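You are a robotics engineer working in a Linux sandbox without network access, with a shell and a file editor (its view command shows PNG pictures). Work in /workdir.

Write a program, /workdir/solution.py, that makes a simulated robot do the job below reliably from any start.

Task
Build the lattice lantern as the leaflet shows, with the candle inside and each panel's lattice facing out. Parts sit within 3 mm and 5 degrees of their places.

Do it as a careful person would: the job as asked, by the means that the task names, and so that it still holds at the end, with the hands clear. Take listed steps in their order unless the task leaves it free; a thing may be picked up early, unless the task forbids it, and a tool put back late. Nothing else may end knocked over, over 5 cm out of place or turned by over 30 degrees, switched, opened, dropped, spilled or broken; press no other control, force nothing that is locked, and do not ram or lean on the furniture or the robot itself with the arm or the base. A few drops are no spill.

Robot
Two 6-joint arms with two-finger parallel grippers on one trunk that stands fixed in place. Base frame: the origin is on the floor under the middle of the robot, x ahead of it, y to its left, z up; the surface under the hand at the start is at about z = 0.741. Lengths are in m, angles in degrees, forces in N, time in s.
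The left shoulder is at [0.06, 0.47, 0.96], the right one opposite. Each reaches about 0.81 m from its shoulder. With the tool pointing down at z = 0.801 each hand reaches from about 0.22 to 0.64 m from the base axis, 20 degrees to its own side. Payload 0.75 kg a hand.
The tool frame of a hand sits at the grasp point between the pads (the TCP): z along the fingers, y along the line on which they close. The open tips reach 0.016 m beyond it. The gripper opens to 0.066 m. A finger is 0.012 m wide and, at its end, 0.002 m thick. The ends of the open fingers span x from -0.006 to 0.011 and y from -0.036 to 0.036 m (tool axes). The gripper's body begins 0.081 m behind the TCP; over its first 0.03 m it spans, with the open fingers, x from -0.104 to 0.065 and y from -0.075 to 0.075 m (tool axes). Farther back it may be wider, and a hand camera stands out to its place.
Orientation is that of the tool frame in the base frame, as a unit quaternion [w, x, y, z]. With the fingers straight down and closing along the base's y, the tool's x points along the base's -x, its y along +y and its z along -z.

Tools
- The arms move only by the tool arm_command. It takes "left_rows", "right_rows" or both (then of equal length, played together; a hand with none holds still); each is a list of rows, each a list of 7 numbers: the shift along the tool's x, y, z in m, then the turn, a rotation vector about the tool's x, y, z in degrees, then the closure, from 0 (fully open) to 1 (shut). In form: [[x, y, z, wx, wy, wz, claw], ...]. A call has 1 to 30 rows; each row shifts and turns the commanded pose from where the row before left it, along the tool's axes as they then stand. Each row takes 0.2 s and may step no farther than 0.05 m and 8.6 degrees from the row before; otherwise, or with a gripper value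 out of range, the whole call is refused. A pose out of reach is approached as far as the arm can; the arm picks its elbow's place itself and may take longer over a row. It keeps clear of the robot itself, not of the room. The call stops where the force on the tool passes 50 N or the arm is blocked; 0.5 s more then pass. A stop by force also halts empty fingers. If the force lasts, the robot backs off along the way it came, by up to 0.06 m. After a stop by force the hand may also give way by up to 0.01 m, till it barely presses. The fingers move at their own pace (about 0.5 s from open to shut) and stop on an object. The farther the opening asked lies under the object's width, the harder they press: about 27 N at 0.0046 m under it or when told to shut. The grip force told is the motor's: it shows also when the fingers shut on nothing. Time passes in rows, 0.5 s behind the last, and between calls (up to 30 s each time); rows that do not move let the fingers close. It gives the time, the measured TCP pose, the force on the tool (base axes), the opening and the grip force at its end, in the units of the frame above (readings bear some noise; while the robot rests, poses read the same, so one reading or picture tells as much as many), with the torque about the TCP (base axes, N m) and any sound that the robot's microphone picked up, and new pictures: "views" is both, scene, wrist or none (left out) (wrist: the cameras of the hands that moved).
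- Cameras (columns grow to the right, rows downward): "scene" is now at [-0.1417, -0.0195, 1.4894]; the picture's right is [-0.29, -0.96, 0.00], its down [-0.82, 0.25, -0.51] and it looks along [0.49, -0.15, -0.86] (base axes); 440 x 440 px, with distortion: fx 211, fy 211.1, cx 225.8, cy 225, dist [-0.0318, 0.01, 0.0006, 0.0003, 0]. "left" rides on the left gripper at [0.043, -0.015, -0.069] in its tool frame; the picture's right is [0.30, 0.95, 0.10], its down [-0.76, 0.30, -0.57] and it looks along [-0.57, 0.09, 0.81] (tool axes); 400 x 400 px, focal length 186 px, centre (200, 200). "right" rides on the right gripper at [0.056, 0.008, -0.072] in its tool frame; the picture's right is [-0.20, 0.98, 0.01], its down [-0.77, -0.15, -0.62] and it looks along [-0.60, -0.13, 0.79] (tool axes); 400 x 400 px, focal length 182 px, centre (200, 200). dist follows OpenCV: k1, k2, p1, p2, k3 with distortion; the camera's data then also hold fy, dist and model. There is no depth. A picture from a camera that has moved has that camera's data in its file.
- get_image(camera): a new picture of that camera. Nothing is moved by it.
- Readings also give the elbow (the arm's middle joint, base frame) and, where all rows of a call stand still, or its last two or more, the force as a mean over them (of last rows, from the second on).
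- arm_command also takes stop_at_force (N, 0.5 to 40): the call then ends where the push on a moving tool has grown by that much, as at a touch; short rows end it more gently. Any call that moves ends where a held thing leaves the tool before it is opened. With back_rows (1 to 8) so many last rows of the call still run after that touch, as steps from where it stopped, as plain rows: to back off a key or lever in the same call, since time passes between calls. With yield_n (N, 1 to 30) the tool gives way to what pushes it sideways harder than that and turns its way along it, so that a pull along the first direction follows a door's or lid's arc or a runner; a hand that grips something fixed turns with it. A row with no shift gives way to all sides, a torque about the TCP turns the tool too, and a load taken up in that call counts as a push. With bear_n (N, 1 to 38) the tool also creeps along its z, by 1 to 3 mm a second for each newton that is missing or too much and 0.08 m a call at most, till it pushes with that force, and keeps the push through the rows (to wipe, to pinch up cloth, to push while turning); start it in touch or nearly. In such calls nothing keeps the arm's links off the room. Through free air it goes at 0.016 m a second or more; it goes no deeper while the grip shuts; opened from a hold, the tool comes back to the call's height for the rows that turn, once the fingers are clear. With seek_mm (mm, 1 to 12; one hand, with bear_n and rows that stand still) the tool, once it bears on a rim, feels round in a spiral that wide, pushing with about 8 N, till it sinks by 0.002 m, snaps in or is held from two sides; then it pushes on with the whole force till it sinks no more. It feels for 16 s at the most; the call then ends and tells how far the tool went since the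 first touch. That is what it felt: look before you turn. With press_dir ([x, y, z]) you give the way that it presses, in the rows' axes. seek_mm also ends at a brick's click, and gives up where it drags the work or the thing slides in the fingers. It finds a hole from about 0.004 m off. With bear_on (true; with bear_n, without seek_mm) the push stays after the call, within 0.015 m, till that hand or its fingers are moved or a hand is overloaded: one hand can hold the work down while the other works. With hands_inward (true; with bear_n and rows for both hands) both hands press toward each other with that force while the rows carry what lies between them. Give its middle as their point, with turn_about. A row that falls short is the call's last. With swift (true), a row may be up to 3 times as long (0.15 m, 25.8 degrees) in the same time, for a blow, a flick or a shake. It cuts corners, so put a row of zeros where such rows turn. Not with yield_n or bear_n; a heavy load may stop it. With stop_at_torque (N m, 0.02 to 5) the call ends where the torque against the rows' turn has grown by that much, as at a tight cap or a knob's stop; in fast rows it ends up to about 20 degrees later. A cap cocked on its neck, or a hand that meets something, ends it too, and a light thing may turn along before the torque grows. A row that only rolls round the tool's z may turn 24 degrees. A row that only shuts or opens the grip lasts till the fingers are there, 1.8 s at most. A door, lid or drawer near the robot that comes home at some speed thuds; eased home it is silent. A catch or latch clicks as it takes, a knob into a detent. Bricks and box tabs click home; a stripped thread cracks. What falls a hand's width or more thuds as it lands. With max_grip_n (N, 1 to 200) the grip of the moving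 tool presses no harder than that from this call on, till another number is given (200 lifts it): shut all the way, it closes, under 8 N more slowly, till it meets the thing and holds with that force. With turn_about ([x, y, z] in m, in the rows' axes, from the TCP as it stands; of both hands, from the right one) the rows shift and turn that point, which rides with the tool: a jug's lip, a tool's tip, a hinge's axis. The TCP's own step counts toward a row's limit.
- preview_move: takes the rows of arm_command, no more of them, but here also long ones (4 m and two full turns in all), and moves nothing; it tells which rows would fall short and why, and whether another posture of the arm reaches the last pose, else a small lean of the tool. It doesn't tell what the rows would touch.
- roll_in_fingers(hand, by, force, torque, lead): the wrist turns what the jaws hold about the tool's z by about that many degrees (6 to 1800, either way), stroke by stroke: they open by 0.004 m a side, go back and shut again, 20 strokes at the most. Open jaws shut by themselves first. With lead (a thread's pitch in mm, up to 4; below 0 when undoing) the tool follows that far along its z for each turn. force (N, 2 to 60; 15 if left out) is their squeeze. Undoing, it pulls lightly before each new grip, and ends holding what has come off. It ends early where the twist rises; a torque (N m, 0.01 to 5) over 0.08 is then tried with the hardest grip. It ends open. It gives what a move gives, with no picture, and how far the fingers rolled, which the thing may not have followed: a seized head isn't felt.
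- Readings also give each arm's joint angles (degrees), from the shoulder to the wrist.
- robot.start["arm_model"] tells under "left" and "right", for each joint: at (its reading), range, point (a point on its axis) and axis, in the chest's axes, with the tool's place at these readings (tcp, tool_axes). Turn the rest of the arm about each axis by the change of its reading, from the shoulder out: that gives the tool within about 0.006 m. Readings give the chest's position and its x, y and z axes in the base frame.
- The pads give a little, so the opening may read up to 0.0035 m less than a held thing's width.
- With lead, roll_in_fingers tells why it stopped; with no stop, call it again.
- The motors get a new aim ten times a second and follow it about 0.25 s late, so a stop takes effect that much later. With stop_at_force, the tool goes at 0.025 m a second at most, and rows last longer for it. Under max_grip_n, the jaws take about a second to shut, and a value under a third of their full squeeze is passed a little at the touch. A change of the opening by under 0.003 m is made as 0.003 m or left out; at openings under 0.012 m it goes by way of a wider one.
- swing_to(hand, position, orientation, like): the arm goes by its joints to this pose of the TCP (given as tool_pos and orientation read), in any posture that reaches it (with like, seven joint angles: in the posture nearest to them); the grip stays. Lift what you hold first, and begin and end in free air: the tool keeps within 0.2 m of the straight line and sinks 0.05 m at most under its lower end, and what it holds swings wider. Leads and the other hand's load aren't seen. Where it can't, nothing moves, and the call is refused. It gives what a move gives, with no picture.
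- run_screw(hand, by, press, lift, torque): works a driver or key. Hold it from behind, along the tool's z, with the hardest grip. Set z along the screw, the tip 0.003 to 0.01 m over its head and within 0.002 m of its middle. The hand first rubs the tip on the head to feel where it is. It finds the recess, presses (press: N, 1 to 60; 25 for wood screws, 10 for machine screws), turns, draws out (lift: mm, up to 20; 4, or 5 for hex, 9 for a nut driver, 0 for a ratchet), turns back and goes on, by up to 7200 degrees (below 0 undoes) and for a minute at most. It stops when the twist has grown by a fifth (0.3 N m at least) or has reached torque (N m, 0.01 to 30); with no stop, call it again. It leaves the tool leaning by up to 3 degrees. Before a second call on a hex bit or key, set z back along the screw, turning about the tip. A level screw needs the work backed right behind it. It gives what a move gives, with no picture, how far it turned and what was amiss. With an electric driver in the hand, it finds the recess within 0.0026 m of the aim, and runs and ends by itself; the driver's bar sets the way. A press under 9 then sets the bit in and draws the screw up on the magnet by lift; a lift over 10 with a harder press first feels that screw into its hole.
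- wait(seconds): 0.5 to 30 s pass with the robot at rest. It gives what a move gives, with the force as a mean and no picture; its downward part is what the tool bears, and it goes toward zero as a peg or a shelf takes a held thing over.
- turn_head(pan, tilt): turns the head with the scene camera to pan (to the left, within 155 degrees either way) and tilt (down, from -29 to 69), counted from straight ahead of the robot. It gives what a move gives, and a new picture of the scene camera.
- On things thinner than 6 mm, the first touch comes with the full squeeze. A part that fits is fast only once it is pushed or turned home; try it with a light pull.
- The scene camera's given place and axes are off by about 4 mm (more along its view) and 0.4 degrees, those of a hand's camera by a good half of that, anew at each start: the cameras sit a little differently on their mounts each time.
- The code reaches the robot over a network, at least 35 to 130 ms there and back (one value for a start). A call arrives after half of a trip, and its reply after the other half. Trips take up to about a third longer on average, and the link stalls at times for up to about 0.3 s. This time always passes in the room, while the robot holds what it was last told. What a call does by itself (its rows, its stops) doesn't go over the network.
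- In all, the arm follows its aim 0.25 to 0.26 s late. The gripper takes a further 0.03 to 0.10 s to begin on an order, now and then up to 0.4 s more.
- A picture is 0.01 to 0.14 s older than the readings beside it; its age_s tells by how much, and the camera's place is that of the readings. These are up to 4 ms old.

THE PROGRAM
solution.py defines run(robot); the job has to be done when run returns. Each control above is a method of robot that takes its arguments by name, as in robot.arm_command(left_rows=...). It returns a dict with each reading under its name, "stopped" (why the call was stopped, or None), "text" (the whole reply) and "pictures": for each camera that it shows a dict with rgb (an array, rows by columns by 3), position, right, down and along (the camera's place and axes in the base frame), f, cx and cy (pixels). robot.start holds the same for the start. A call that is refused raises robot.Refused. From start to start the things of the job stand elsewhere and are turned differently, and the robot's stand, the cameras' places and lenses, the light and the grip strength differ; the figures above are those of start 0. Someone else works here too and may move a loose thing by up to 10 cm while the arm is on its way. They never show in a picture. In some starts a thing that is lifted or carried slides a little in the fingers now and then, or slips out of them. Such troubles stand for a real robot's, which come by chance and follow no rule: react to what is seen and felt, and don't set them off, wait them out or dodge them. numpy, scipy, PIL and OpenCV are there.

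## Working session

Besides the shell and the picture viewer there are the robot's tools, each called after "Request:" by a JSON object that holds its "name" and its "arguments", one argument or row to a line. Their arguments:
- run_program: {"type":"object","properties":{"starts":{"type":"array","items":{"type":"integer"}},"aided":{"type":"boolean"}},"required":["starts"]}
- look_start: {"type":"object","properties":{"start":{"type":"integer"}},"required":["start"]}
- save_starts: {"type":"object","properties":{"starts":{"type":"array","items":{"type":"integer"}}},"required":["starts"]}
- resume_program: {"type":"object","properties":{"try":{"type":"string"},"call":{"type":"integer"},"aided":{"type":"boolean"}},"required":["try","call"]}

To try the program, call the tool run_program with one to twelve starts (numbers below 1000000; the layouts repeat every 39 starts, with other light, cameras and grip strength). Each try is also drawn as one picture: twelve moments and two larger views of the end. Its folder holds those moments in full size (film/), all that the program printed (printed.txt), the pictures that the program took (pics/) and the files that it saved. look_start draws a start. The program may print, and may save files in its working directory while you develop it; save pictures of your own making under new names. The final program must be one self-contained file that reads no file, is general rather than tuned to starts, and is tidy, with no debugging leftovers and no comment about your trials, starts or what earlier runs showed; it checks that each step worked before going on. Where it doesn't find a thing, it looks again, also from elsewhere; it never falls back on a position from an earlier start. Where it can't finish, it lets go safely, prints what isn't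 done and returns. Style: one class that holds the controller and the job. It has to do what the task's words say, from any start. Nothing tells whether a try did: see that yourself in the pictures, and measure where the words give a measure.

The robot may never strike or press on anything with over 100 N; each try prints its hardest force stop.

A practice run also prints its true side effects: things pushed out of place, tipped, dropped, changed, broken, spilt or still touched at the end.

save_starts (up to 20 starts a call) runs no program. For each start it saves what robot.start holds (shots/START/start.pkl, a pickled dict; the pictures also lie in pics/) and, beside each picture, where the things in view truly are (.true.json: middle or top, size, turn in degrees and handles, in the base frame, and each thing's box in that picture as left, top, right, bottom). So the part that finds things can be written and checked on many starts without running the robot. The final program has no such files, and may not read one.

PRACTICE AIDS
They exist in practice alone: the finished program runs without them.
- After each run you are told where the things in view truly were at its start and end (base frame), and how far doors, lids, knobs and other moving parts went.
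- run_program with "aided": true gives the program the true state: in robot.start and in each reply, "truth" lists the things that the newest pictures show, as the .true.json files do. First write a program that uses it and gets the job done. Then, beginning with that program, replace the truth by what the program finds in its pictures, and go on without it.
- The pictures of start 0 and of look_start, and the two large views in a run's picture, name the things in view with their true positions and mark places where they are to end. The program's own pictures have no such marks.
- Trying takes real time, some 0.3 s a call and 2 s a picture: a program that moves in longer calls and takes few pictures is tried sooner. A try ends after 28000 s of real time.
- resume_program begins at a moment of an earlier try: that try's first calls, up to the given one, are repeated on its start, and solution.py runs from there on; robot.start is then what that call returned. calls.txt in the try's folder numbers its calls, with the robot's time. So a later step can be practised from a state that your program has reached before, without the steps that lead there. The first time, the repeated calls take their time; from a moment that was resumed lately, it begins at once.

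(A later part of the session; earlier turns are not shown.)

```bash
cd /workdir; wc -l src/*.py dev/*.py; cat src/a_head.py
```

```text
   455 src/a_head.py
   399 src/b_see.py
   366 src/c_move.py
   272 src/d_job.py
    13 dev/draw.py
    30 dev/drive.py
    67 dev/e3.py
    19 dev/ed.py
    28 dev/fake.py
     8 dev/guard.py
    44 dev/kin.py
  1492 dev/lantern.py
    19 dev/rl.py
     3 dev/sol_dev.py
    29 dev/t1.py
    24 dev/t2.py
    46 dev/t3.py
    40 dev/t4.py
     8 dev/t5.py
    17 dev/t6.py
    16 dev/t7.py
    15 dev/t8.py
    20 dev/t9.py
    17 dev/top.py
     9 dev/u1.py
    16 dev/u10.py
     7 dev/u11.py
    12 dev/u2.py
    25 dev/u3.py
    24 dev/u4.py
     8 dev/u5.py
    27 dev/u6.py
    20 dev/u7.py
    35 dev/u8.py
    42 dev/u9.py
    10 dev/util.py
   107 dev/vis.py
    18 dev/w1.py
    17 dev/w2.py
    13 dev/w3.py
    12 dev/w4.py
    11 dev/w5.py
    13 dev/w6.py
     6 dev/w7.py
    16 dev/w8.py
    11 dev/w9.py
    58 dev/wrap.py
  3964 total
"""Builds the lattice lantern with two soft arms.

The parts are found in the scene picture and then tracked by their edges in the hands' pictures.
One Kalman filter holds the parts' poses, their scale, the table's height and the calibration of
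both arms, so every picture also tells where the fingers truly are. Each part is picked, passed to
the other hand where the reach asks for it, measured in the fingers, fitted and checked.
"""
import itertools
from types import SimpleNamespace as Record

import cv2
import numpy as np
from scipy.optimize import linear_sum_assignment
from scipy.spatial import cKDTree
from scipy.spatial.transform import Rotation

MM, DEG = 0.001, np.pi / 180
X, Y, Z = range(3)


# ---------------------------------------------------------------------------- poses

def shift(x=0.0, y=0.0, z=0.0):
    """Pose, or array of poses, that only shifts."""
    offset = np.stack(np.broadcast_arrays(x, y, z), -1)
    pose = np.tile(np.eye(4), offset.shape[:-1] + (1, 1))
    pose[..., :3, 3] = offset
    return pose


def turn(axis, angle):
    """Pose, or array of poses, that only turns about one axis."""
    pose = shift(np.zeros(np.shape(angle)))
    i, j = (axis + 1) % 3, (axis + 2) % 3
    pose[..., i, i] = pose[..., j, j] = np.cos(angle)
    pose[..., j, i] = np.sin(angle)
    pose[..., i, j] = -np.sin(angle)
    return pose


def twist(step):
    """Pose from six numbers: a shift and a rotation vector."""
    pose = shift(step[..., 0], step[..., 1], step[..., 2])
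    pose[..., :3, :3] = Rotation.from_rotvec(step[..., 3:6]).as_matrix()
    return pose


def grown(step):
    """Pose from a twist and, as a seventh number, a share by which the thing grows."""
    pose = twist(step)
    pose[..., :3, :3] *= 1 + step[..., 6, None, None]
    return pose


def inverse(pose):
    return np.linalg.inv(pose)


def between(start, end):
    """Shift and rotation vector that lead from one pose to another, in the first one's axes."""
    step = inverse(start) @ end
    return np.concatenate([step[..., :3, 3], Rotation.from_matrix(step[..., :3, :3]).as_rotvec()], -1)


def apply(pose, points):
    return points @ np.swapaxes(pose[..., :3, :3], -1, -2) + pose[..., None, :3, 3]


def adjoint(pose):
    """Matrix that takes a small twist from a pose's own axes to the outer ones."""
    matrix = np.kron(np.eye(2), pose[:3, :3])
    matrix[:3, 3:] = np.cross(pose[:3, 3], pose[:3, :3].T).T
    return matrix


def length(vectors):
    return np.linalg.norm(vectors, axis=-1)


def combinations(*values):
    """All combinations of the given values, as one flat array for each."""
    return [grid.ravel() for grid in np.meshgrid(*values, indexing="ij")]


def spread(millimetres, degrees):
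    """Standard deviations of a twist."""
    return np.r_[np.broadcast_to(millimetres, 3) * MM, np.broadcast_to(degrees, 3) * DEG]


def nearest(pose, poses):
    return length(between(pose, poses) / spread(1, 1)).argmin()


def thinned(items, most):
    return items[::len(items) // most + 1]


# ---------------------------------------------------------------------------- boxes

def box(width, depth, bottom, top, x=0.0, y=0.0):
    """Lowest and highest corner of a box that is given in millimetres."""
    return np.array([[x - width / 2, y - depth / 2, bottom], [x + width / 2, y + depth / 2, top]]) * MM


def box_points(bounds, pitch):
    """Points on the faces of a box, its corners among them."""
    lines = [np.linspace(low, high, int((high - low) / pitch) + 2) for low, high in bounds.T]
    points = np.column_stack(combinations(*lines))
    return points[((points == bounds[0]) | (points == bounds[1])).any(1)]


def box_distance(points, bounds):
    """Distance of points from a box, below zero inside it."""
    outside = np.maximum(bounds[0] - points, points - bounds[1])
    return length(np.maximum(outside, 0)) + np.minimum(outside.max(-1), 0)


def gaps(centres, radii, obstacles, enough=0.04):
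    """Least distance of each set of balls from the obstacles, which are pairs of a pose and a box."""
    flat, flat_radii = centres.reshape(-1, 3), np.broadcast_to(radii, centres.shape[:-1]).ravel()
    least = np.full(len(flat), enough)
    for pose, bounds in obstacles:
        corners = apply(pose, box_points(bounds, 9))
        low, high = corners.min(0) - enough - radii.max(), corners.max(0) + enough + radii.max()
        near = np.flatnonzero((flat[:, Z] < high[Z]) & (flat[:, Y] > low[Y]) & (flat[:, Y] < high[Y]))
        distance = box_distance(apply(inverse(pose), flat[near]), bounds) - flat_radii[near]
        least[near] = np.minimum(least[near], distance)
    return least.reshape(centres.shape[:-1]).min(-1)


def hidden(points, eyes, pose, boxes):
    """Tells for each point whether the boxes at this pose block its line of sight."""
    def blocked(starts, rays, bounds):
        near = (bounds[:, 0] + 0.1 * MM - starts[:, None]) / rays[:, None]
        far = (bounds[:, 1] - 0.1 * MM - starts[:, None]) / rays[:, None]
        return (np.minimum(near, far).max(-1).clip(0) < np.maximum(near, far).min(-1).clip(None, 1)).any(1)

    starts = apply(inverse(pose), points)
    rays = (eyes - points) @ pose[:3, :3] + 1e-12
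    hit = blocked(starts, rays, np.array([[boxes[:, 0].min(0), boxes[:, 1].max(0)]]))
    if hit.any():
        hit[hit] = blocked(starts[hit], rays[hit], boxes)
    return hit


# ---------------------------------------------------------------------------- the robot

SIDE = {"left": 1, "right": -1}
AXES = (Z, Y, Y, X, Y, X)
UPPER_ARM, ELBOW_OFFSET, FOREARM, HAND = 0.3, 0.05955, 0.3, 0.1998
LOWEST = np.array([-170, -98, 23, -168, 14, -171]) * DEG
HIGHEST = np.array([170, 67, 170, 168, 122, 171]) * DEG
SAG = np.array([0, -1.4, -0.45, 0, -0.05, 0]) * DEG           # command less reading, mid-way
FRICTION = np.array([0.12, 1.1, 0.27, 0.12, 0.09, 0.1]) * DEG  # half a joint's dead band
DOWN = np.diag([-1.0, 1, -1, 1])
PINCH = shift(2.5 * MM, 0, 12 * MM)                            # where the fingertips close, from the TCP
FULL_OPENING = 0.066
TRUNK = box(470, 1300, 0, 900, x=-75)
FINGER = np.array([[-81, -20, 25, 7, 28], [-58, -24, 24, 7, 28], [-45, -28, 31, 6, 28],
                   [-30, -22, 22, 4.5, 24], [16, -3, 8.5, 0, 2]]) * MM  # z, then the spans of x and y
HAND_BOXES = [box(50, 154, -97, -72), box(60, 70, -220, -97, x=-12), box(80, 60, -140, -95, x=-80),
              box(42, 54, -92, -68, x=46)]                     # the last one is the hand's camera


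def links(joints):
    """Frames of the six joints and of the tool, from the shoulder."""
    offsets = (shift(), shift(), shift(ELBOW_OFFSET, 0, UPPER_ARM) @ turn(Y, -90 * DEG),
               shift(), shift(FOREARM), shift())
    frames = [shift()]
    for index, offset in enumerate(offsets):
        frames.append(frames[-1] @ offset @ turn(AXES[index], joints[..., index]))
    return frames[1:] + [frames[-1] @ shift(HAND) @ turn(Y, 90 * DEG)]


def solve_links(tool):
    """Joint angles, elbow up, for tool poses from the shoulder; too far a pose stretches the arm."""
    wrist = tool[..., :3, 3] - HAND * tool[..., :3, 2]
    upper, bend = np.hypot(UPPER_ARM, ELBOW_OFFSET), np.arctan2(ELBOW_OFFSET, UPPER_ARM)
    span = length(wrist)
    at_shoulder = np.arccos(np.clip((upper ** 2 + span ** 2 - FOREARM ** 2) / (2 * upper * span), -1, 1))
    elbow = np.arccos(np.clip((span ** 2 - upper ** 2 - FOREARM ** 2) / (2 * upper * FOREARM), -1, 1)) + bend
    pan = np.arctan2(wrist[..., Y], wrist[..., X])
    lift = np.arctan2(length(wrist[..., :2]), wrist[..., Z]) - at_shoulder - bend
    rest = turn(Y, 90 * DEG - lift - elbow) @ turn(Z, -pan) @ tool @ turn(Y, -90 * DEG)
    return np.stack([pan, lift, elbow, np.arctan2(rest[..., 1, 0], -rest[..., 2, 0]),
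                     np.arccos(np.clip(rest[..., 0, 0], -1, 1)),
                     np.arctan2(rest[..., 0, 1], rest[..., 0, 2])], -1)


def joint_twists(frames):
    return np.column_stack([adjoint(frame)[:, 3 + axis] for frame, axis in zip(frames, AXES)])


def strain(joints):
    """Cost of a posture: it grows toward the joints' limits and is infinite past them."""
    room = np.minimum(joints - LOWEST, HIGHEST - joints)
    ease = np.array([10, 10, 35, 15, 15, 10]) * DEG
    return np.where((room > 0).all(-1), 2 * ((1 - room / ease).clip(0) ** 2).sum(-1), np.inf)


def finger_span(z):
    """A finger's least and greatest x, and its least and greatest distance from its pad, at this z."""
    return [np.interp(z, FINGER[:, 0], column) for column in FINGER.T[1:]]


def hand_boxes(opening):
    """The hand as boxes that can block a view."""
    z = np.array([-72, -58, -45, -32, -21, -11, -3, 4, 10, 16]) * MM
    x0, x1, y0, y1 = finger_span(z)
    slices = np.moveaxis([[x0, opening / 2 + y0, z], [x1, opening / 2 + y1, z]], -1, 0)
    finger = np.stack([np.minimum(slices[1:, 0], slices[:-1, 0]) - 1.5 * MM,
                       np.maximum(slices[1:, 1], slices[:-1, 1]) + 1.5 * MM], 1)
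    return np.concatenate([finger, np.sort(finger * [1, -1, 1], 1), HAND_BOXES])


def hand_balls(opening, pitch=0.022):
    """The hand, with the space between its fingers, as balls that must keep clear of things: centres and radii."""
    fingers = []
    for z in np.arange(0.016, -0.065, -0.75 * pitch):
        x0, x1, _, y1 = finger_span(z)
        outline = box_points(np.array([[x0, -opening / 2 - y1], [x1, opening / 2 + y1]]), pitch)
        fingers.extend(np.insert(outline, Z, z, axis=1))
    body = np.vstack([box_points(bounds + [[0.011], [-0.011]], 0.04) for bounds in HAND_BOXES])
    return np.vstack([fingers, body]), np.r_[np.zeros(len(fingers)), np.full(len(body), 0.02)]


# ---------------------------------------------------------------------------- the parts

def carve(solids, cuts=(), rings=()):
    """Shape of boxes less cuts, with round edges added.

    Its edges are rows, 2 mm apart, of: place, direction, the normals of both faces, edge number.
    """
    solids, cuts, unit = np.array(solids), np.reshape(cuts, (-1, 2, 3)), np.eye(3)
    grid = [np.unique(np.concatenate([solids, cuts])[:, :, axis].round(6)) for axis in range(3)]
    cells = np.stack(np.meshgrid(*[(line[1:] + line[:-1]) / 2 for line in grid], indexing="ij"), -1)
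    full = np.zeros(cells.shape[:3], bool)
    for index, bounds in enumerate([*solids, *cuts]):
        full[box_distance(cells, bounds) < 0] = index < len(solids)
    edges = []
    for a, b, c in ((X, Y, Z), (Y, Z, X), (Z, X, Y)):
        padded = np.pad(full.transpose(a, b, c), ((0, 0), (1, 1), (1, 1)))
        for j, k, u, v in itertools.product(range(len(grid[b])), range(len(grid[c])), (0, 1), (0, 1)):
            convex = (padded[:, j:j + 2, k:k + 2].sum((1, 2)) == 1) & padded[:, j + u, k + v]
            for low, high in grid[a][np.flatnonzero(np.diff(np.r_[0, convex, 0]))].reshape(-1, 2):
                edges.append([np.r_[unit[a] * along + unit[b] * grid[b][j] + unit[c] * grid[c][k],
                                    unit[a], unit[b] * (1 - 2 * u), unit[c] * (1 - 2 * v)]
                              for along in np.arange(low + 1.5 * MM, high - MM, 2 * MM)])
    boxes, left = [], full.copy()
    for low in np.argwhere(full):
        if left[tuple(low)]:
            high = low + 1
            for axis in (Z, Y, X):
                for end in range(high[axis] + 1, full.shape[axis] + 1):
                    if full[tuple(map(slice, low, np.where(unit[axis], end, high)))].all():
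                        high[axis] = end
            left[tuple(map(slice, low, high))] = False
            boxes.append([[line[i] for line, i in zip(grid, corner)] for corner in (low, high)])
    return shape(edges + list(rings), boxes, solids)


def ring(radius, height, outward, upward):
    """A level round edge, as four arcs."""
    arcs = np.linspace(0, 2 * np.pi, 60, endpoint=False).reshape(4, -1)
    return [[np.r_[radius * MM * c, radius * MM * s, height * MM, -s, c, 0, outward * c, outward * s, 0, 0, 0, upward]
             for c, s in zip(np.cos(arc), np.sin(arc))] for arc in arcs]


def shape(edges, boxes, hulls):
    """A shape has edges to track, boxes that block the view and hulls to keep clear of."""
    rows = [np.r_[row, number] for number, edge in enumerate(edges) for row in edge]
    return Record(edges=np.array(rows), boxes=np.array(boxes), hulls=np.array(hulls))


PITCH = 52                                                     # from the lantern's middle to its posts, mm
QUARTERS = turn(Z, np.arange(4) * 90 * DEG)
CORNERS = ((-1, -1), (1, -1), (1, 1), (-1, 1))
RACK_SLOTS = (-84, -28, 28, 84)
POST = [box(20, 20, 12, 122), box(10, 10, 0, 134)]
GROOVES = [box(5, 7, 12, 122, x=7.5), box(7, 5, 12, 122, y=7.5),
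           box(5, 7, 12, 122, x=-7.5), box(7, 5, 12, 122, y=-7.5)]
SHAPES = {
    "base": carve([box(148, 148, 0, 22)], [box(10.6, 10.6, 9, 22, PITCH * x, PITCH * y) for x, y in CORNERS],
                  ring(20.4, 22, -1, 1)),
    "holder": carve([box(120, 120, 0, 28)]),
    "rack": carve([box(110, 220, 0, 28)], [box(110, 6.8, 10, 28, y=y) for y in RACK_SLOTS]),
    "candle": shape(ring(19, 20, 1, 1) + ring(19, 0, 1, -1),
                    [box(34, 16, 0, 20), box(26, 26, 0, 20), box(16, 34, 0, 20), box(7, 7, 20, 38)],
                    [box(36, 36, 0, 20), box(8, 8, 20, 38)]),
    "post": carve(POST, GROOVES[:2]),
    "unseen post": carve(POST),
    "panel": carve([box(93, 6, 0, 109)]),
    "rail": carve([box(156, 20, 0, 14)],
                  [box(10.6, 10.6, 0, 14, x=PITCH), box(10.6, 10.6, 0, 14, x=-PITCH), box(12.8, 20, 9, 14)]),
    "handle": carve([box(168, 12, 0, 22)], [box(20.8, 12, 0, 5, x=PITCH), box(20.8, 12, 0, 5, x=-PITCH)]),
}
# Faces that differ: their distance from the middle, the half-width of their dark zone, the place of
# their light border (all mm), and the axes they lie on. The model has the dark ones on the plus side.
FACES = {"post": (10, 1.5, 6.75, (X, Y)), "panel": (3, 25, 42.5, (Y,))}
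CONVINCING = 0.22                                              # least edge score of a part that is really there
# How much redder and how much brighter than the table each kind looks, as logarithms.
COLOURS = {"base": (0.63, -0.1), "holder": (0.42, 0.1), "rack": (0.36, 0.2), "candle": (0.23, 0.75),
           "post": (0.6, -0.7), "panel": (0.3, 0.2), "rail": (0.6, -0.1), "handle": (0.42, -0.8)}

# How each kind is taken: the width between the fingers and how much wider they open; in how many turns
# about its upright axis; the heights over its seat at which it can catch; and where the fingertips may
# end (x, y, z, and a cost). All lengths are in millimetres.
HANDLING = {
    "base": Record(width=53.6, spare=16, turns=2, ledges=[0], spots=[(0, -47.2, 18, 0)]),
    "rack": Record(width=22.6, spare=4, turns=2, ledges=[0], spots=[(x, -98.7, 23.5, 0) for x in (0, -30, 30)]),
    "candle": Record(width=37.5, spare=16, turns=24, ledges=[5], spots=[(0, 0, 8, 0)]),
    "post": Record(width=20, spare=16, turns=4, ledges=[12], spots=[(0, 0, 103, 0), (0, 0, 65, 1), (0, 0, 30, 2)]),
    "panel": Record(width=6, spare=16, turns=2, ledges=[121, 110],
                    spots=[(x, 0, 96, (x / 25) ** 2) for x in (0, -16, 16, -33, 33)]),
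    "rail": Record(width=20, spare=16, turns=2, ledges=[12],
                   spots=[(x, 0, 3, (x / 35) ** 2) for x in (-14, 14, -35, 35, -66, 66)]),
    "handle": Record(width=12, spare=16, turns=2, ledges=[5],
                     spots=[(x, 0, 8, (x / 35) ** 2) for x in (0, -15, 15, -30, 30, -72, 72)]),
}
LIKENESSES = {"base": QUARTERS, "holder": QUARTERS, "rack": QUARTERS[::2]}  # turns that leave a stand alike


def grasps(kind, scale):
    """Tool poses, in the part's axes, at which it can be pinched, and what speaks against each."""
    way = HANDLING[kind]
    index, yaws, tilts = combinations(np.arange(len(way.spots)), np.arange(way.turns) * 2 * np.pi / way.turns,
                                      np.arange(-72, 73, 12) * DEG)
    spots = np.array(way.spots)[index]
    x, y, z = spots[:, :3].T * scale * MM
    z = z + (4 * np.cos(tilts) + 5.75 * abs(np.sin(tilts))) * MM
    tools = shift(x, y, z) @ turn(Z, yaws) @ turn(Y, tilts) @ DOWN @ inverse(PINCH)
    costs = spots[:, 3] + (tilts / (36 * DEG)) ** 2
    if kind in LIKENESSES:
        tools, costs = np.vstack(LIKENESSES[kind][:, None] @ tools), np.tile(costs, len(LIKENESSES[kind]))
    corners = apply(inverse(tools), box_points(SHAPES[kind].hulls[-1] * scale, 0.02))
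    fits = gaps(corners, np.zeros(1), [(shift(), bounds) for bounds in HAND_BOXES]) > 0.01
    return tools, np.where(fits, costs, np.inf)


def skewed(tools, angle, opening):
    """Tool poses that lean out of the plane of their grasps, raised so that no fingertip gets lower."""
    leaning = tools @ PINCH @ turn(X, angle) @ inverse(PINCH)
    return shift(z=abs(leaning[..., Z, Y]) * opening / 2) @ leaning


# ---------------------------------------------------------------------------- pictures

def develop(shot):
    """A picture without lens distortion, with its colours and a map of its edges' directions."""
    rgb, focal, centre = shot["rgb"].astype(np.float32), shot["f"], np.array([shot["cx"], shot["cy"]]) - 0.5
    if "dist" in shot:
        lens = np.array([[focal, 0, centre[0]], [0, shot["fy"], centre[1]], [0, 0, 1]])
        focal, centre = 2 * focal, 2 * centre
        plain = np.array([[focal, 0, centre[0]], [0, focal, centre[1]], [0, 0, 1]])
        size = (2 * rgb.shape[1], 2 * rgb.shape[0])
        maps = cv2.initUndistortRectifyMap(lens, np.array(shot["dist"]), None, plain, size, cv2.CV_32FC1)
        rgb = cv2.remap(rgb, *maps, cv2.INTER_CUBIC).clip(0)
    red, green, blue = np.moveaxis(np.log(cv2.GaussianBlur(rgb, (0, 0), 0.8) + 8), -1, 0)
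    colour = np.dstack([red - green, (red + green + blue) / 3, green - blue])
    weighted = colour * np.float32([1, 0.6, 0.7])
    across, down = cv2.Sobel(weighted, -1, 1, 0), cv2.Sobel(weighted, -1, 0, 1)
    xx, yy, xy = (across ** 2).sum(-1), (down ** 2).sum(-1), (across * down).sum(-1)
    peak = cv2.dilate(xx + yy, np.ones((3, 3)))
    edges = cv2.GaussianBlur(np.dstack([yy - xx, -2 * xy]) / (peak + 0.05)[..., None], (0, 0), 0.7)
    return Record(rgb=rgb, focal=focal, centre=centre, colour=colour, edges=edges)


def camera_pose(shot):
    pose = shift(*shot["position"])
    pose[:3, :3] = Rotation.from_matrix(np.column_stack([shot["right"], shot["down"], shot["along"]])).as_matrix()
    return pose


def project(picture, points):
    return points[..., :2] / points[..., 2:].clip(0.005) * picture.focal + picture.centre


def lookup(image, pixels, method=cv2.INTER_LINEAR):
    """Values of an image at a two-dimensional array of pixels."""
    return cv2.remap(image, pixels.astype(np.float32), None, method)


def in_frame(picture, pixels):
    return ((pixels > 6) & (pixels < np.array(picture.rgb.shape[1::-1]) - 7)).all(-1)


def trace(picture, poses, edges):
    """Pixels of edge points at poses in the camera's frame, and a millimetre along each edge."""
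    pixels = project(picture, apply(poses, edges[:, :3]))
    return pixels, project(picture, apply(poses, edges[:, :3] + edges[:, 3:6] * MM)) - pixels + 1e-9


def balanced(edges, most=130):
    """A choice of edge points in which long edges don't drown the short ones."""
    numbers = edges[:, 12].astype(int)
    shares = np.bincount(numbers)[numbers] ** -0.5
    shares = (shares * min(2, most / shares.sum())).clip(0, 1)
    return edges[np.diff(np.floor(np.cumsum(shares)), prepend=0) > 0]


def edge_match(picture, poses, edges):
    """How well the picture's edges follow the given ones at each pose, from -1 to 1."""
    pixels, along = trace(picture, poses, edges)
    found, u, v = lookup(picture.edges, pixels), along[..., 0], along[..., 1]
    return ((found[..., 0] * (u * u - v * v) + found[..., 1] * 2 * u * v) / (u * u + v * v)).mean(-1)


def edge_peaks(picture, pixels, normals):
    """Offsets along the normals, and strengths, of the picture's edges near the pixels."""
    steps = np.arange(-4, 4.1, 0.5)
    lines = pixels[:, None] + steps[:, None] * normals[:, None]
    aside = normals[:, None, ::-1] * [1, -1]
    profile = sum(lookup(picture.rgb, lines + side * aside, cv2.INTER_CUBIC) for side in (-1, 0, 1)) / 3
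    slope = profile[:, 2:] - profile[:, :-2]
    power = np.sqrt(slope.mean(-1) ** 2 + 6 * slope.var(-1))
    before, here, after = power[:, :-2], power[:, 1:-1], power[:, 2:]
    offsets = steps[2:-2] + (0.25 * (before - after) / np.minimum(before - 2 * here + after, -1e-6)).clip(-1, 1)
    return offsets, np.where((here > before) & (here >= after) & (here > 4), here / (here + 12), 0)


# ---------------------------------------------------------------------------- the table

CELL = 0.005
GRID_X, GRID_Y = np.arange(0.15, 0.85, CELL), np.arange(-0.7, 0.7, CELL)
GRID = (len(GRID_X), len(GRID_Y))
STAND_OFF = 0.045                                              # how far the open hand waits behind a grasp
LIFT = 0.035                                                   # how far a picked part is raised
HOVER = 0.018                                                  # how far a part waits over its seat's mouth
SLIDE = 0.012                                                  # how far a panel may slide home by itself
FINE = 0.008                                                   # spacing of the fingers' points in tight places
SKEWS = np.array([0, -10, 10, -20, 20]) * DEG                  # a loose part turns into fingers that are this far off
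HANDY_PLACE = np.array([0.34, -0.04])                          # where both arms work at ease
WORTH_SLIDING = 6                                              # least saving for which a stand is moved
PASSING = 5                                                    # cost of handing a part over
MEETINGS = np.vstack([shift(*place) @ turn(Z, np.arange(12) * 30 * DEG)
                      for place in ((0.27, 0, 0.91), (0.33, 0.08, 0.91), (0.33, -0.08, 0.91))])
ON_TABLE = spread((1, 1, 0), (0, 0, 0.6))                      # the ways in which a thing on the table can move
PLAY = {"rack": spread((1.5, 0.4, 0.3), (1.2, 0.2, 0.4)), "holder": spread((0.7, 0.7, 0.3), (0.3, 0.3, 11)),
        "base": spread((1.5, 1.5, 3), 1.5)}                    # how loosely a part sits in each of these


def hulls_of(mask, least):
    """Convex hulls of a mask's patches that have at least so many cells."""
    filled = np.zeros(mask.shape, np.uint8)
    mask = cv2.morphologyEx(mask.astype(np.uint8), cv2.MORPH_OPEN, np.ones((3, 3)))
    for contour in cv2.findContours(mask, cv2.RETR_EXTERNAL, cv2.CHAIN_APPROX_SIMPLE)[0]:
        if cv2.contourArea(contour) >= least:
            cv2.fillConvexPoly(filled, cv2.convexHull(contour), 1)
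    return filled


def distance_from(mask):
    """Distance of each cell from a mask, below zero inside it."""
    outside, inside = (cv2.distanceTransform(cells, cv2.DIST_L2, 5).clip(0, 200) for cells in (1 - mask, mask))
    return (outside - inside) * CELL
```

```bash
cd /workdir; cat src/b_see.py
```

```text
class LanternBuilder:
    """Controls both arms and builds the lantern."""

    def __init__(self, robot):
        self.robot = robot
        self.random = np.random.default_rng(0)
        self.table, self.scale = 0.741, 1.0
        self.covariance = np.diag([0.008, 0.05]) ** 2
        self.parts = []
        self.arms = [self.new_arm(name) for name in SIDE]
        self.head = Record(name="scene", mount=camera_pose(robot.start["pictures"]["scene"]))
        self.room, self.base, self.shared = None, None, {}
        self.read(robot.start)

    # ------------------------------------------------------------------------ the estimate

    def new_states(self, deviations):
        """Adds unknowns to the filter and returns their indices."""
        first = len(self.covariance)
        self.covariance = np.pad(self.covariance, (0, len(deviations)))
        states = np.arange(first, len(self.covariance))
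        self.doubt(states, deviations)
        return states

    def doubt(self, states, deviations, afresh=False):
        """Adds uncertainty to some unknowns, or sets it afresh."""
        if afresh:
            self.covariance[states] = 0
            self.covariance[:, states] = 0
        self.covariance[states, states] += deviations ** 2

    def new_arm(self, name):
        start, shoulder = self.robot.start, shift(0.06, 0.47 * SIDE[name], 0.96)
        return Record(
            name=name, shoulder=shoulder, joints=None, aim=None, slack=np.zeros(6), closure=0.0,
            opening=FULL_OPENING, part=None,
            stand=shoulder, stand_states=self.new_states(spread(4, (0.5, 0.5, 0))),
            offsets=np.zeros(6), offset_states=self.new_states(np.array([1, 1, 1, 2.5, 2, 2]) * DEG),
            mount=inverse(self.told_tool(name, start)) @ camera_pose(start["pictures"][name]),
            mount_states=self.new_states(spread((1.5, 1.5, 4), 0.45)),
            jitter=np.zeros(6), jitter_states=self.new_states(np.zeros(6)))

    def new_part(self, kind, parent=None, local=None, deviations=np.zeros(6)):
        """A part's local pose counts from the hand that holds it, its parent, or else the table."""
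        name = f"{kind} {len(self.all_of(kind)) + 1}"
        part = Record(name=name, kind=kind, parent=parent, arm=None, local=local, home=local, fitted=False,
                      states=self.new_states(deviations), sightings=0, misses=0, facing=np.zeros(2))
        self.parts.append(part)
        return part

    def all_of(self, kind):
        return [part for part in self.parts if part.kind == kind]

    def family(self, part):
        return [part] + [child for child in self.parts if child.parent is part]

    def located(self):
        return [part for part in self.parts if (part.parent or part).local is not None]

    def other(self, arm):
        return self.arms[arm is self.arms[0]]

    def tool(self, arm, joints=None):
        """True pose of the tool at the present joint readings, or at the given ones."""
        return arm.stand @ links((arm.joints if joints is None else joints) + arm.offsets)[-1]

    def solve(self, arm, tools):
        """Joint readings at which the tool truly has these poses."""
        return solve_links(inverse(arm.stand) @ tools) - arm.offsets

    def eye(self, camera):
        if camera is self.head:
            return camera.mount
        return self.tool(camera) @ camera.mount @ twist(camera.jitter)

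    def pose(self, part):
        if part.arm:
            return self.tool(part.arm) @ part.local
        return (self.pose(part.parent) if part.parent else shift(z=self.table)) @ part.local

    def is_read(self, part):
        """Tells whether it is known which way the part's grooves or lattice face."""
        return part.kind not in FACES or all(part.facing[axis] >= 1 for axis in FACES[part.kind][3])

    def shape(self, part):
        return SHAPES["unseen post" if part.kind == "post" and not part.sightings else part.kind]

    def hulls(self, part):
        return SHAPES[part.kind].hulls * self.scale

    def middle(self, part):
        return apply(self.pose(part), self.hulls(part)[0]).mean(0)

    def tool_motion(self, arm):
        """How the tool moves in the room with each unknown."""
        motion = np.zeros((6, len(self.covariance)))
        motion[:, arm.stand_states] = adjoint(arm.stand)
        motion[:, arm.offset_states] = joint_twists(arm.stand @ links(arm.joints + arm.offsets))
        return motion

    def part_motion(self, part):
        """How a part moves in the room with each unknown."""
        pose = self.pose(part)
        if part.arm:
            motion = self.tool_motion(part.arm)
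        elif part.parent:
            motion = self.part_motion(part.parent)
            motion[:3, 1] += (pose - self.pose(part.parent))[:3, 3]
        else:
            motion = np.zeros((6, len(self.covariance)))
            motion[Z, 0] = 1
        motion[:, part.states] = adjoint(pose)
        return motion

    def seen_motion(self, part, arm):
        """How a part moves and grows before a hand's camera with each unknown, in the part's axes."""
        motion = self.tool_motion(arm)
        motion[:, arm.mount_states] = motion[:, arm.jitter_states] = adjoint(self.eye(arm))
        motion = adjoint(inverse(self.pose(part))) @ (self.part_motion(part) - motion)
        return np.vstack([motion, np.arange(len(self.covariance)) == 1])

    def correct(self, change):
        """Applies a step of the filter to all that it estimates."""
        self.table += change[0]
        self.scale *= 1 + change[1]
        for arm in self.arms:
            arm.stand = arm.stand @ twist(change[arm.stand_states])
            arm.offsets = arm.offsets + change[arm.offset_states]
            arm.mount = arm.mount @ twist(change[arm.mount_states])
            arm.jitter = arm.jitter + change[arm.jitter_states]
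        for part in self.parts:
            if part.local is not None:
                part.local = part.local @ twist(change[part.states])
            if part.parent:
                part.local[:3, 3] *= 1 + change[1]

    # ------------------------------------------------------------------------ tracking

    def screens(self):
        """Poses and boxes of the parts, which can block a view."""
        return [(self.pose(part), self.shape(part).boxes * self.scale) for part in self.located()]

    def picture(self, camera, shot):
        """A developed picture that knows from where it was taken and where the hands were."""
        picture = develop(shot)
        if camera is self.head:
            camera.mount = camera_pose(shot)
        picture.camera, picture.eye = camera, self.eye(camera)
        picture.hands = [(self.tool(arm), hand_boxes(arm.opening)[:-1 if arm is camera else None])
                         for arm in self.arms]
        return picture

    def in_view(self, picture, points):
        """Tells which points of the room the picture shows."""
        eye = picture.eye
        shown = in_frame(picture, project(picture, apply(inverse(eye), points)))
        for pose, boxes in picture.hands + self.screens():
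            if shown.any():
                shown[shown] = ~hidden(points[shown], eye[:3, 3], pose, boxes)
        return shown

    def edges_of(self, part, frame):
        """A part's edges at their true size, with its pose in the wanted axes given as frame."""
        edges = self.shape(part).edges.copy()
        edges[:, :12] = (edges[:, :12].reshape(-1, 3) @ frame[:3, :3].T).reshape(-1, 12)
        edges[:, :3] = edges[:, :3] * self.scale + frame[:3, 3]
        return edges

    def sight(self, picture, members):
        """The picture, the first member's pose before its camera, and the members' edge points that show."""
        pose = self.pose(members[0])
        edges = np.vstack([self.edges_of(member, inverse(pose) @ self.pose(member)) for member in members])
        view = inverse(picture.eye) @ pose
        sight = inverse(view)[:3, 3] - edges[:, :3]
        pixels, along = trace(picture, view, edges)
        facing = np.maximum((sight * edges[:, 6:9]).sum(1), (sight * edges[:, 9:12]).sum(1)) > 0
        spaced = np.diff(np.cumsum(length(along).clip(0, 1.5)) // 1.5, prepend=0) > 0
        edges = edges[facing & spaced & (length(along) > 0.15) & in_frame(picture, pixels)]
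        return picture, view, edges[self.in_view(picture, apply(pose, edges[:, :3]))]

    def align(self, sights, prior):
        """Searches the prior's range for the twist and growth that lay a part's edges on the pictures'.

        Each sight is a picture, the part's pose before its camera, and the edges that show in it.
        Gives the step and its score.
        """
        values, vectors = np.linalg.eigh(prior)
        basis = (vectors * np.sqrt(values.clip(0))).T
        sights = [(picture, view, balanced(edges)) for picture, view, edges in sights]
        reach = max(length(length(trace(picture, view @ grown(basis), edges)[0]
                                  - trace(picture, view, edges)[0]).mean(1)) for picture, view, edges in sights)
        best, count = np.zeros((1, 7)), int(np.clip(60 * reach ** 2, 150, 5000))
        for width in 1.3 * 0.65 ** np.arange(2 + int(3.5 * np.log(reach + 1))):
            draws = np.vstack([best, np.resize(best, (count, 7)) + self.random.normal(0, width, (count, 7))])
            poses = grown(draws @ basis)
            scores = np.average([edge_match(picture, view @ poses, edges) for picture, view, edges in sights], 0,
                                [len(edges) for _, _, edges in sights]) - 0.002 * (draws ** 2).sum(1)
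            best, count = draws[np.argsort(-scores)[:count // 30]], max(150, count * 2 // 3)
        return best[0] @ basis, scores.max()

    def fit_edges(self, picture, view, edges, prior, step):
        """Refines a twist on the picture's edges; gives its information and the share of edges found."""
        view = view @ grown(step)
        pixels, along = trace(picture, view, edges)
        normals = along[:, ::-1] * [-1, 1] / length(along)[:, None]
        offsets, strengths = edge_peaks(picture, pixels, normals)
        points, numbers = apply(view, edges[:, :3]), edges[:, 12].astype(int)
        slope = np.c_[normals, -(normals * points[:, :2]).sum(1) / points[:, 2]] * picture.focal / points[:, 2:]
        slope = slope @ view[:3, :3]
        jacobian = np.c_[slope, np.cross(edges[:, :3], slope), (slope * edges[:, :3]).sum(1)]
        offsets = offsets + (jacobian @ step)[:, None]
        first, second = cKDTree(pixels).query_pairs(3.0, output_type="ndarray").T
        twins = (numbers[first] != numbers[second]) & (abs((normals[first] * normals[second]).sum(1)) > 0.9)
        bias = np.full(len(edges), 0.15)
        bias[np.r_[first[twins], second[twins]]] = 0.6
        variance = 0.3 ** 2 + np.bincount(numbers)[numbers] * bias ** 2
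        rows = np.arange(len(edges))
        for width in (1.6, 1.3, 1.0, 0.8, 0.7, 0.7):
            errors = offsets - (jacobian @ step)[:, None]
            votes = strengths * np.exp(-0.5 * (errors / width) ** 2)
            nearest = votes.argmax(1)
            weighted = jacobian.T * votes[rows, nearest] / variance
            information, pull = weighted @ jacobian, weighted @ offsets[rows, nearest]
            force = np.linalg.solve(np.eye(7) + information @ prior, pull)
            step = prior @ force
        return Record(information=information, pull=pull, surprise=force @ step,
                      support=np.average((votes[rows, nearest] / 0.4).clip(0, 1), weights=1 / bias))

    def track(self, picture, part):
        """Measures one part in the picture that a hand's camera has just taken, and updates the estimate."""
        _, view, edges = sight = self.sight(picture, [part])
        if len(edges) < 15:
            return
        motion = self.seen_motion(part, picture.camera)
        prior = motion @ self.covariance @ motion.T
        step, family = np.zeros(7), self.family(part)
        if np.sqrt(np.trace(prior[:3, :3])) * picture.focal > length(view[:3, 3]):
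            step, _ = self.align([self.sight(picture, family) if family[1:] else sight], prior)
            edges = edges[in_frame(picture, trace(picture, view @ twist(step), edges)[0])]
        fit = self.fit_edges(picture, view, edges, prior, step) if len(edges) >= 15 else None
        if not fit or fit.support < 0.55 or fit.surprise > 40:
            part.misses += len(edges) > 25
            return
        gain = self.covariance @ motion.T @ np.linalg.inv(np.eye(7) + fit.information @ prior)
        self.covariance -= gain @ fit.information @ motion @ self.covariance
        self.covariance = (self.covariance + self.covariance.T) / 2
        self.correct(gain @ fit.pull)
        picture.eye = self.eye(picture.camera)
        part.sightings, part.misses = part.sightings + 1, 0

    def read_faces(self, picture, part):
        """Weighs which faces are dark in the middle (groove, lattice), and turns the model to suit."""
        depth, inner, border, axes = FACES[part.kind]
        heights, across = combinations(np.linspace(0.3, 0.82, 10) * self.hulls(part).max(),
                                       np.r_[-border, np.linspace(-inner, inner, 5), border] * self.scale * MM)
        patch = np.column_stack([np.full(len(across), (depth + 0.3) * self.scale * MM), across, heights])
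        for axis, side in itertools.product(axes, (1, -1)):
            view = inverse(picture.eye) @ self.pose(part) @ QUARTERS[axis + 1 - side]
            toward = inverse(view)[:3, 3] - patch.mean(0)
            pixels = project(picture, apply(view, patch)).reshape(10, 7, 2)
            rows = self.in_view(picture, apply(picture.eye @ view, patch)).reshape(10, 7).all(1)
            rows &= length(pixels[:, 0] - pixels[:, -1]) > 8
            if rows.sum() >= 3 and toward[X] > max(0.4 * abs(toward[Y]), 0.2 * length(toward)):
                light = lookup(picture.colour[..., 1], pixels)[rows]
                darker = np.median(light[:, [0, -1]].min(1) - light[:, 1:-1].mean(1))
                part.facing[axis] += side * np.clip((darker - 0.2) * 4, -0.7, 0.7)
        x, y = part.facing < 0
        quarters = 2 * y if part.kind == "panel" else [[0, 3], [1, 2]][int(x)][int(y)]
        part.facing = np.roll(abs(part.facing), quarters)
        self.reframe(part, QUARTERS[quarters])

    def reframe(self, part, change):
        """Moves a part's own axes, and its uncertainty with them."""
        part.local = part.local @ change
        self.covariance[part.states] = adjoint(inverse(change)) @ self.covariance[part.states]
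        self.covariance[:, part.states] = self.covariance[:, part.states] @ adjoint(inverse(change)).T

    def refit(self, part, pictures, deviations):
        """Forgets a part's exact pose and seeks it anew in several pictures at once; gives the score."""
        guesses = QUARTERS if part.kind == "post" and not self.is_read(part) else QUARTERS[:1]
        prior = np.pad(deviations if deviations.ndim > 1 else np.diag(deviations ** 2), (0, 1))
        start, best, found = part.local, 0, part.local
        part.sightings += 1
        for guess in guesses:
            part.local = start @ guess
            sights = [sight for sight in (self.sight(picture, [part]) for picture in pictures) if len(sight[2]) > 8]
            if sights:
                step, score = self.align(sights, prior)
                if score > best:
                    best, found = score, part.local @ twist(step)
        part.local = found if best > CONVINCING else start
        self.doubt(part.states, np.minimum(np.sqrt(np.diag(prior)[:6]), spread(0.8, 1)), afresh=True)
        return best

    def observe(self, arm, shot, leave=()):
        """Updates the estimate from a picture of this hand's camera, leaving some parts out."""
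        arm.jitter = np.zeros(6)
        self.doubt(arm.jitter_states, spread(0.2, 0.05), afresh=True)
        self.doubt(arm.stand_states, spread(0.07, 0))
        picture = self.picture(arm, shot)
        roots = [part for part in self.located() if not part.parent]
        for root in sorted(roots, key=lambda part: -len(self.sight(picture, [part])[2])):
            for part in self.family(root):
                if part not in leave and (part.kind != "post" or part.sightings):
                    self.track(picture, part)
        return picture

    # ------------------------------------------------------------------------ searching

    def table_map(self, picture, image, height=0.0):
        """An image's values over the grid of the table top."""
        points = np.dstack([*np.meshgrid(GRID_X, GRID_Y, indexing="ij"), np.full(GRID, self.table + height)])
        return lookup(image, project(picture, apply(inverse(picture.eye), points)))

    def segment(self, picture):
        """Colours against the table's, how much each pixel looks like the table, and where known parts show."""
        shown = self.table_map(picture, picture.colour)[20:80, 50:-60].reshape(-1, 3)
        shown = shown[shown[:, 1] > 4]
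        if len(shown) < 100:
            shown = picture.colour.reshape(-1, 3)
        colour = picture.colour - np.median(shown[shown[:, 0] <= np.percentile(shown[:, 0], 40)], 0)
        bare = np.exp(-0.5 * (colour[..., 0] ** 2 + colour[..., 2] ** 2) / 0.12 ** 2)
        known, view = np.zeros(bare.shape, np.uint8), inverse(picture.eye)
        for part in self.located():
            for bounds in self.hulls(part):
                corners = project(picture, apply(view @ self.pose(part), box_points(bounds, 1)))
                cv2.fillConvexPoly(known, cv2.convexHull(corners.round().astype(np.int32)), 1)
        return colour, bare, cv2.dilate(known, np.ones((5, 5))).astype(np.float32)

    def detect(self, picture, part, rest=np.eye(4)):
        """Searches a picture for a lost part, with all it carries, that rests on the table in this way.

        Gives the best score, and the local pose and the growth that belong to it.
        """
        colour, bare, known = self.segment(picture)
        ground, family = np.maximum(bare, 0.7 * known), self.family(part)
        unlike = np.min([length((colour[..., :2] - np.float32(COLOURS[kind])) / np.float32([0.16, 0.5]))
                         for kind in {member.kind for member in family}], 0)
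        likeness = np.exp(-0.5 * unlike ** 2) * (1 - bare) * (1 - known)
        frames = [member.local if member.parent else np.eye(4) for member in family]
        edges = np.vstack([self.edges_of(member, rest @ frame) for member, frame in zip(family, frames)])
        core = thinned(edges[:, :3] - 3 * MM * (edges[:, 6:9] + edges[:, 9:12]), 70)
        upper = thinned(edges[np.minimum(edges[:, 8], edges[:, 11]) > -0.5], 110)
        corners = apply(rest, box_points(self.hulls(part)[0], 1))
        rim = box_points(np.array([corners.min(0) - 0.017, corners.max(0) + 0.017]), 0.025)
        rim = rim[rim[:, Z] == np.unique(rim[:, Z])[1]]
        view = inverse(picture.eye) @ shift(z=self.table)

        def colour_match(places):
            return (lookup(likeness, project(picture, apply(view @ places, core))).mean(1)
                    * lookup(ground, project(picture, apply(view @ places, rim))).mean(1))

        likely = cv2.blur(self.table_map(picture, likeness, corners[:, Z].mean()), (3, 3))
        spots = np.argwhere(likely[:120:2, ::2] > 0.15) * 2
        best = (0, None, 0)
        if not len(spots):
            return best
        index, yaws = combinations(np.arange(len(spots)), np.arange(0, 360 if family[5:] else 180, 7.5) * DEG)
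        places = shift(GRID_X[spots[index, 0]], GRID_Y[spots[index, 1]]) @ turn(Z, yaws)
        scores = np.hstack([colour_match(chunk) for chunk in np.array_split(places, len(places) // 4000 + 1)])
        places = places[np.argsort(-scores)[:2500]]
        scores = colour_match(places) * (0.3 + edge_match(picture, view @ places, upper))
        prior = np.diag([*spread((7, 7, 0), (0, 0, 5)) ** 2, self.covariance[1, 1]])
        prior[:6, :6] = adjoint(inverse(rest)) @ prior[:6, :6] @ adjoint(inverse(rest)).T
        for _ in range(8):
            place = places[scores.argmax()]
            scores[length(between(place, places) / spread(16, 12)) < 1] = -1
            part.local = place @ rest
            sight = self.sight(picture, family)
            part.local = None
            if len(sight[2]) > 12:
                step, score = self.align([sight], prior)
                score *= colour_match(place @ rest @ grown(step[None]) @ inverse(rest))[0]
                if score > best[0]:
                    best = (score, place @ rest @ twist(step), step[6])
        return best

    # ------------------------------------------------------------------------ readings

    @staticmethod
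    def told_tool(name, reply):
        pose = shift(*reply[f"{name}_tool_pos"])
        pose[:3, :3] = Rotation.from_quat(np.roll(reply[f"{name}_orientation"], -1)).as_matrix()
        return pose

    def read(self, reply):
        """Takes over a reply's readings; the tool's pose sharpens the rounded joint angles."""
        for arm in self.arms:
            mirror = -SIDE[arm.name]
            joints = np.delete(reply[f"{arm.name}_joint angles"], 2) * [mirror, 1, 1, mirror, 1, mirror] * DEG
            frames = arm.shoulder @ links(joints)
            weights = np.array([8, 8, 8, 1, 1, 1])
            jacobian = weights[:, None] * joint_twists(inverse(frames[-1]) @ frames)
            error = weights * between(frames[-1], self.told_tool(arm.name, reply))
            arm.joints = joints + np.linalg.solve(jacobian.T @ jacobian + np.eye(6), jacobian.T @ error)
            arm.opening = reply[f"{arm.name}_width"]
```

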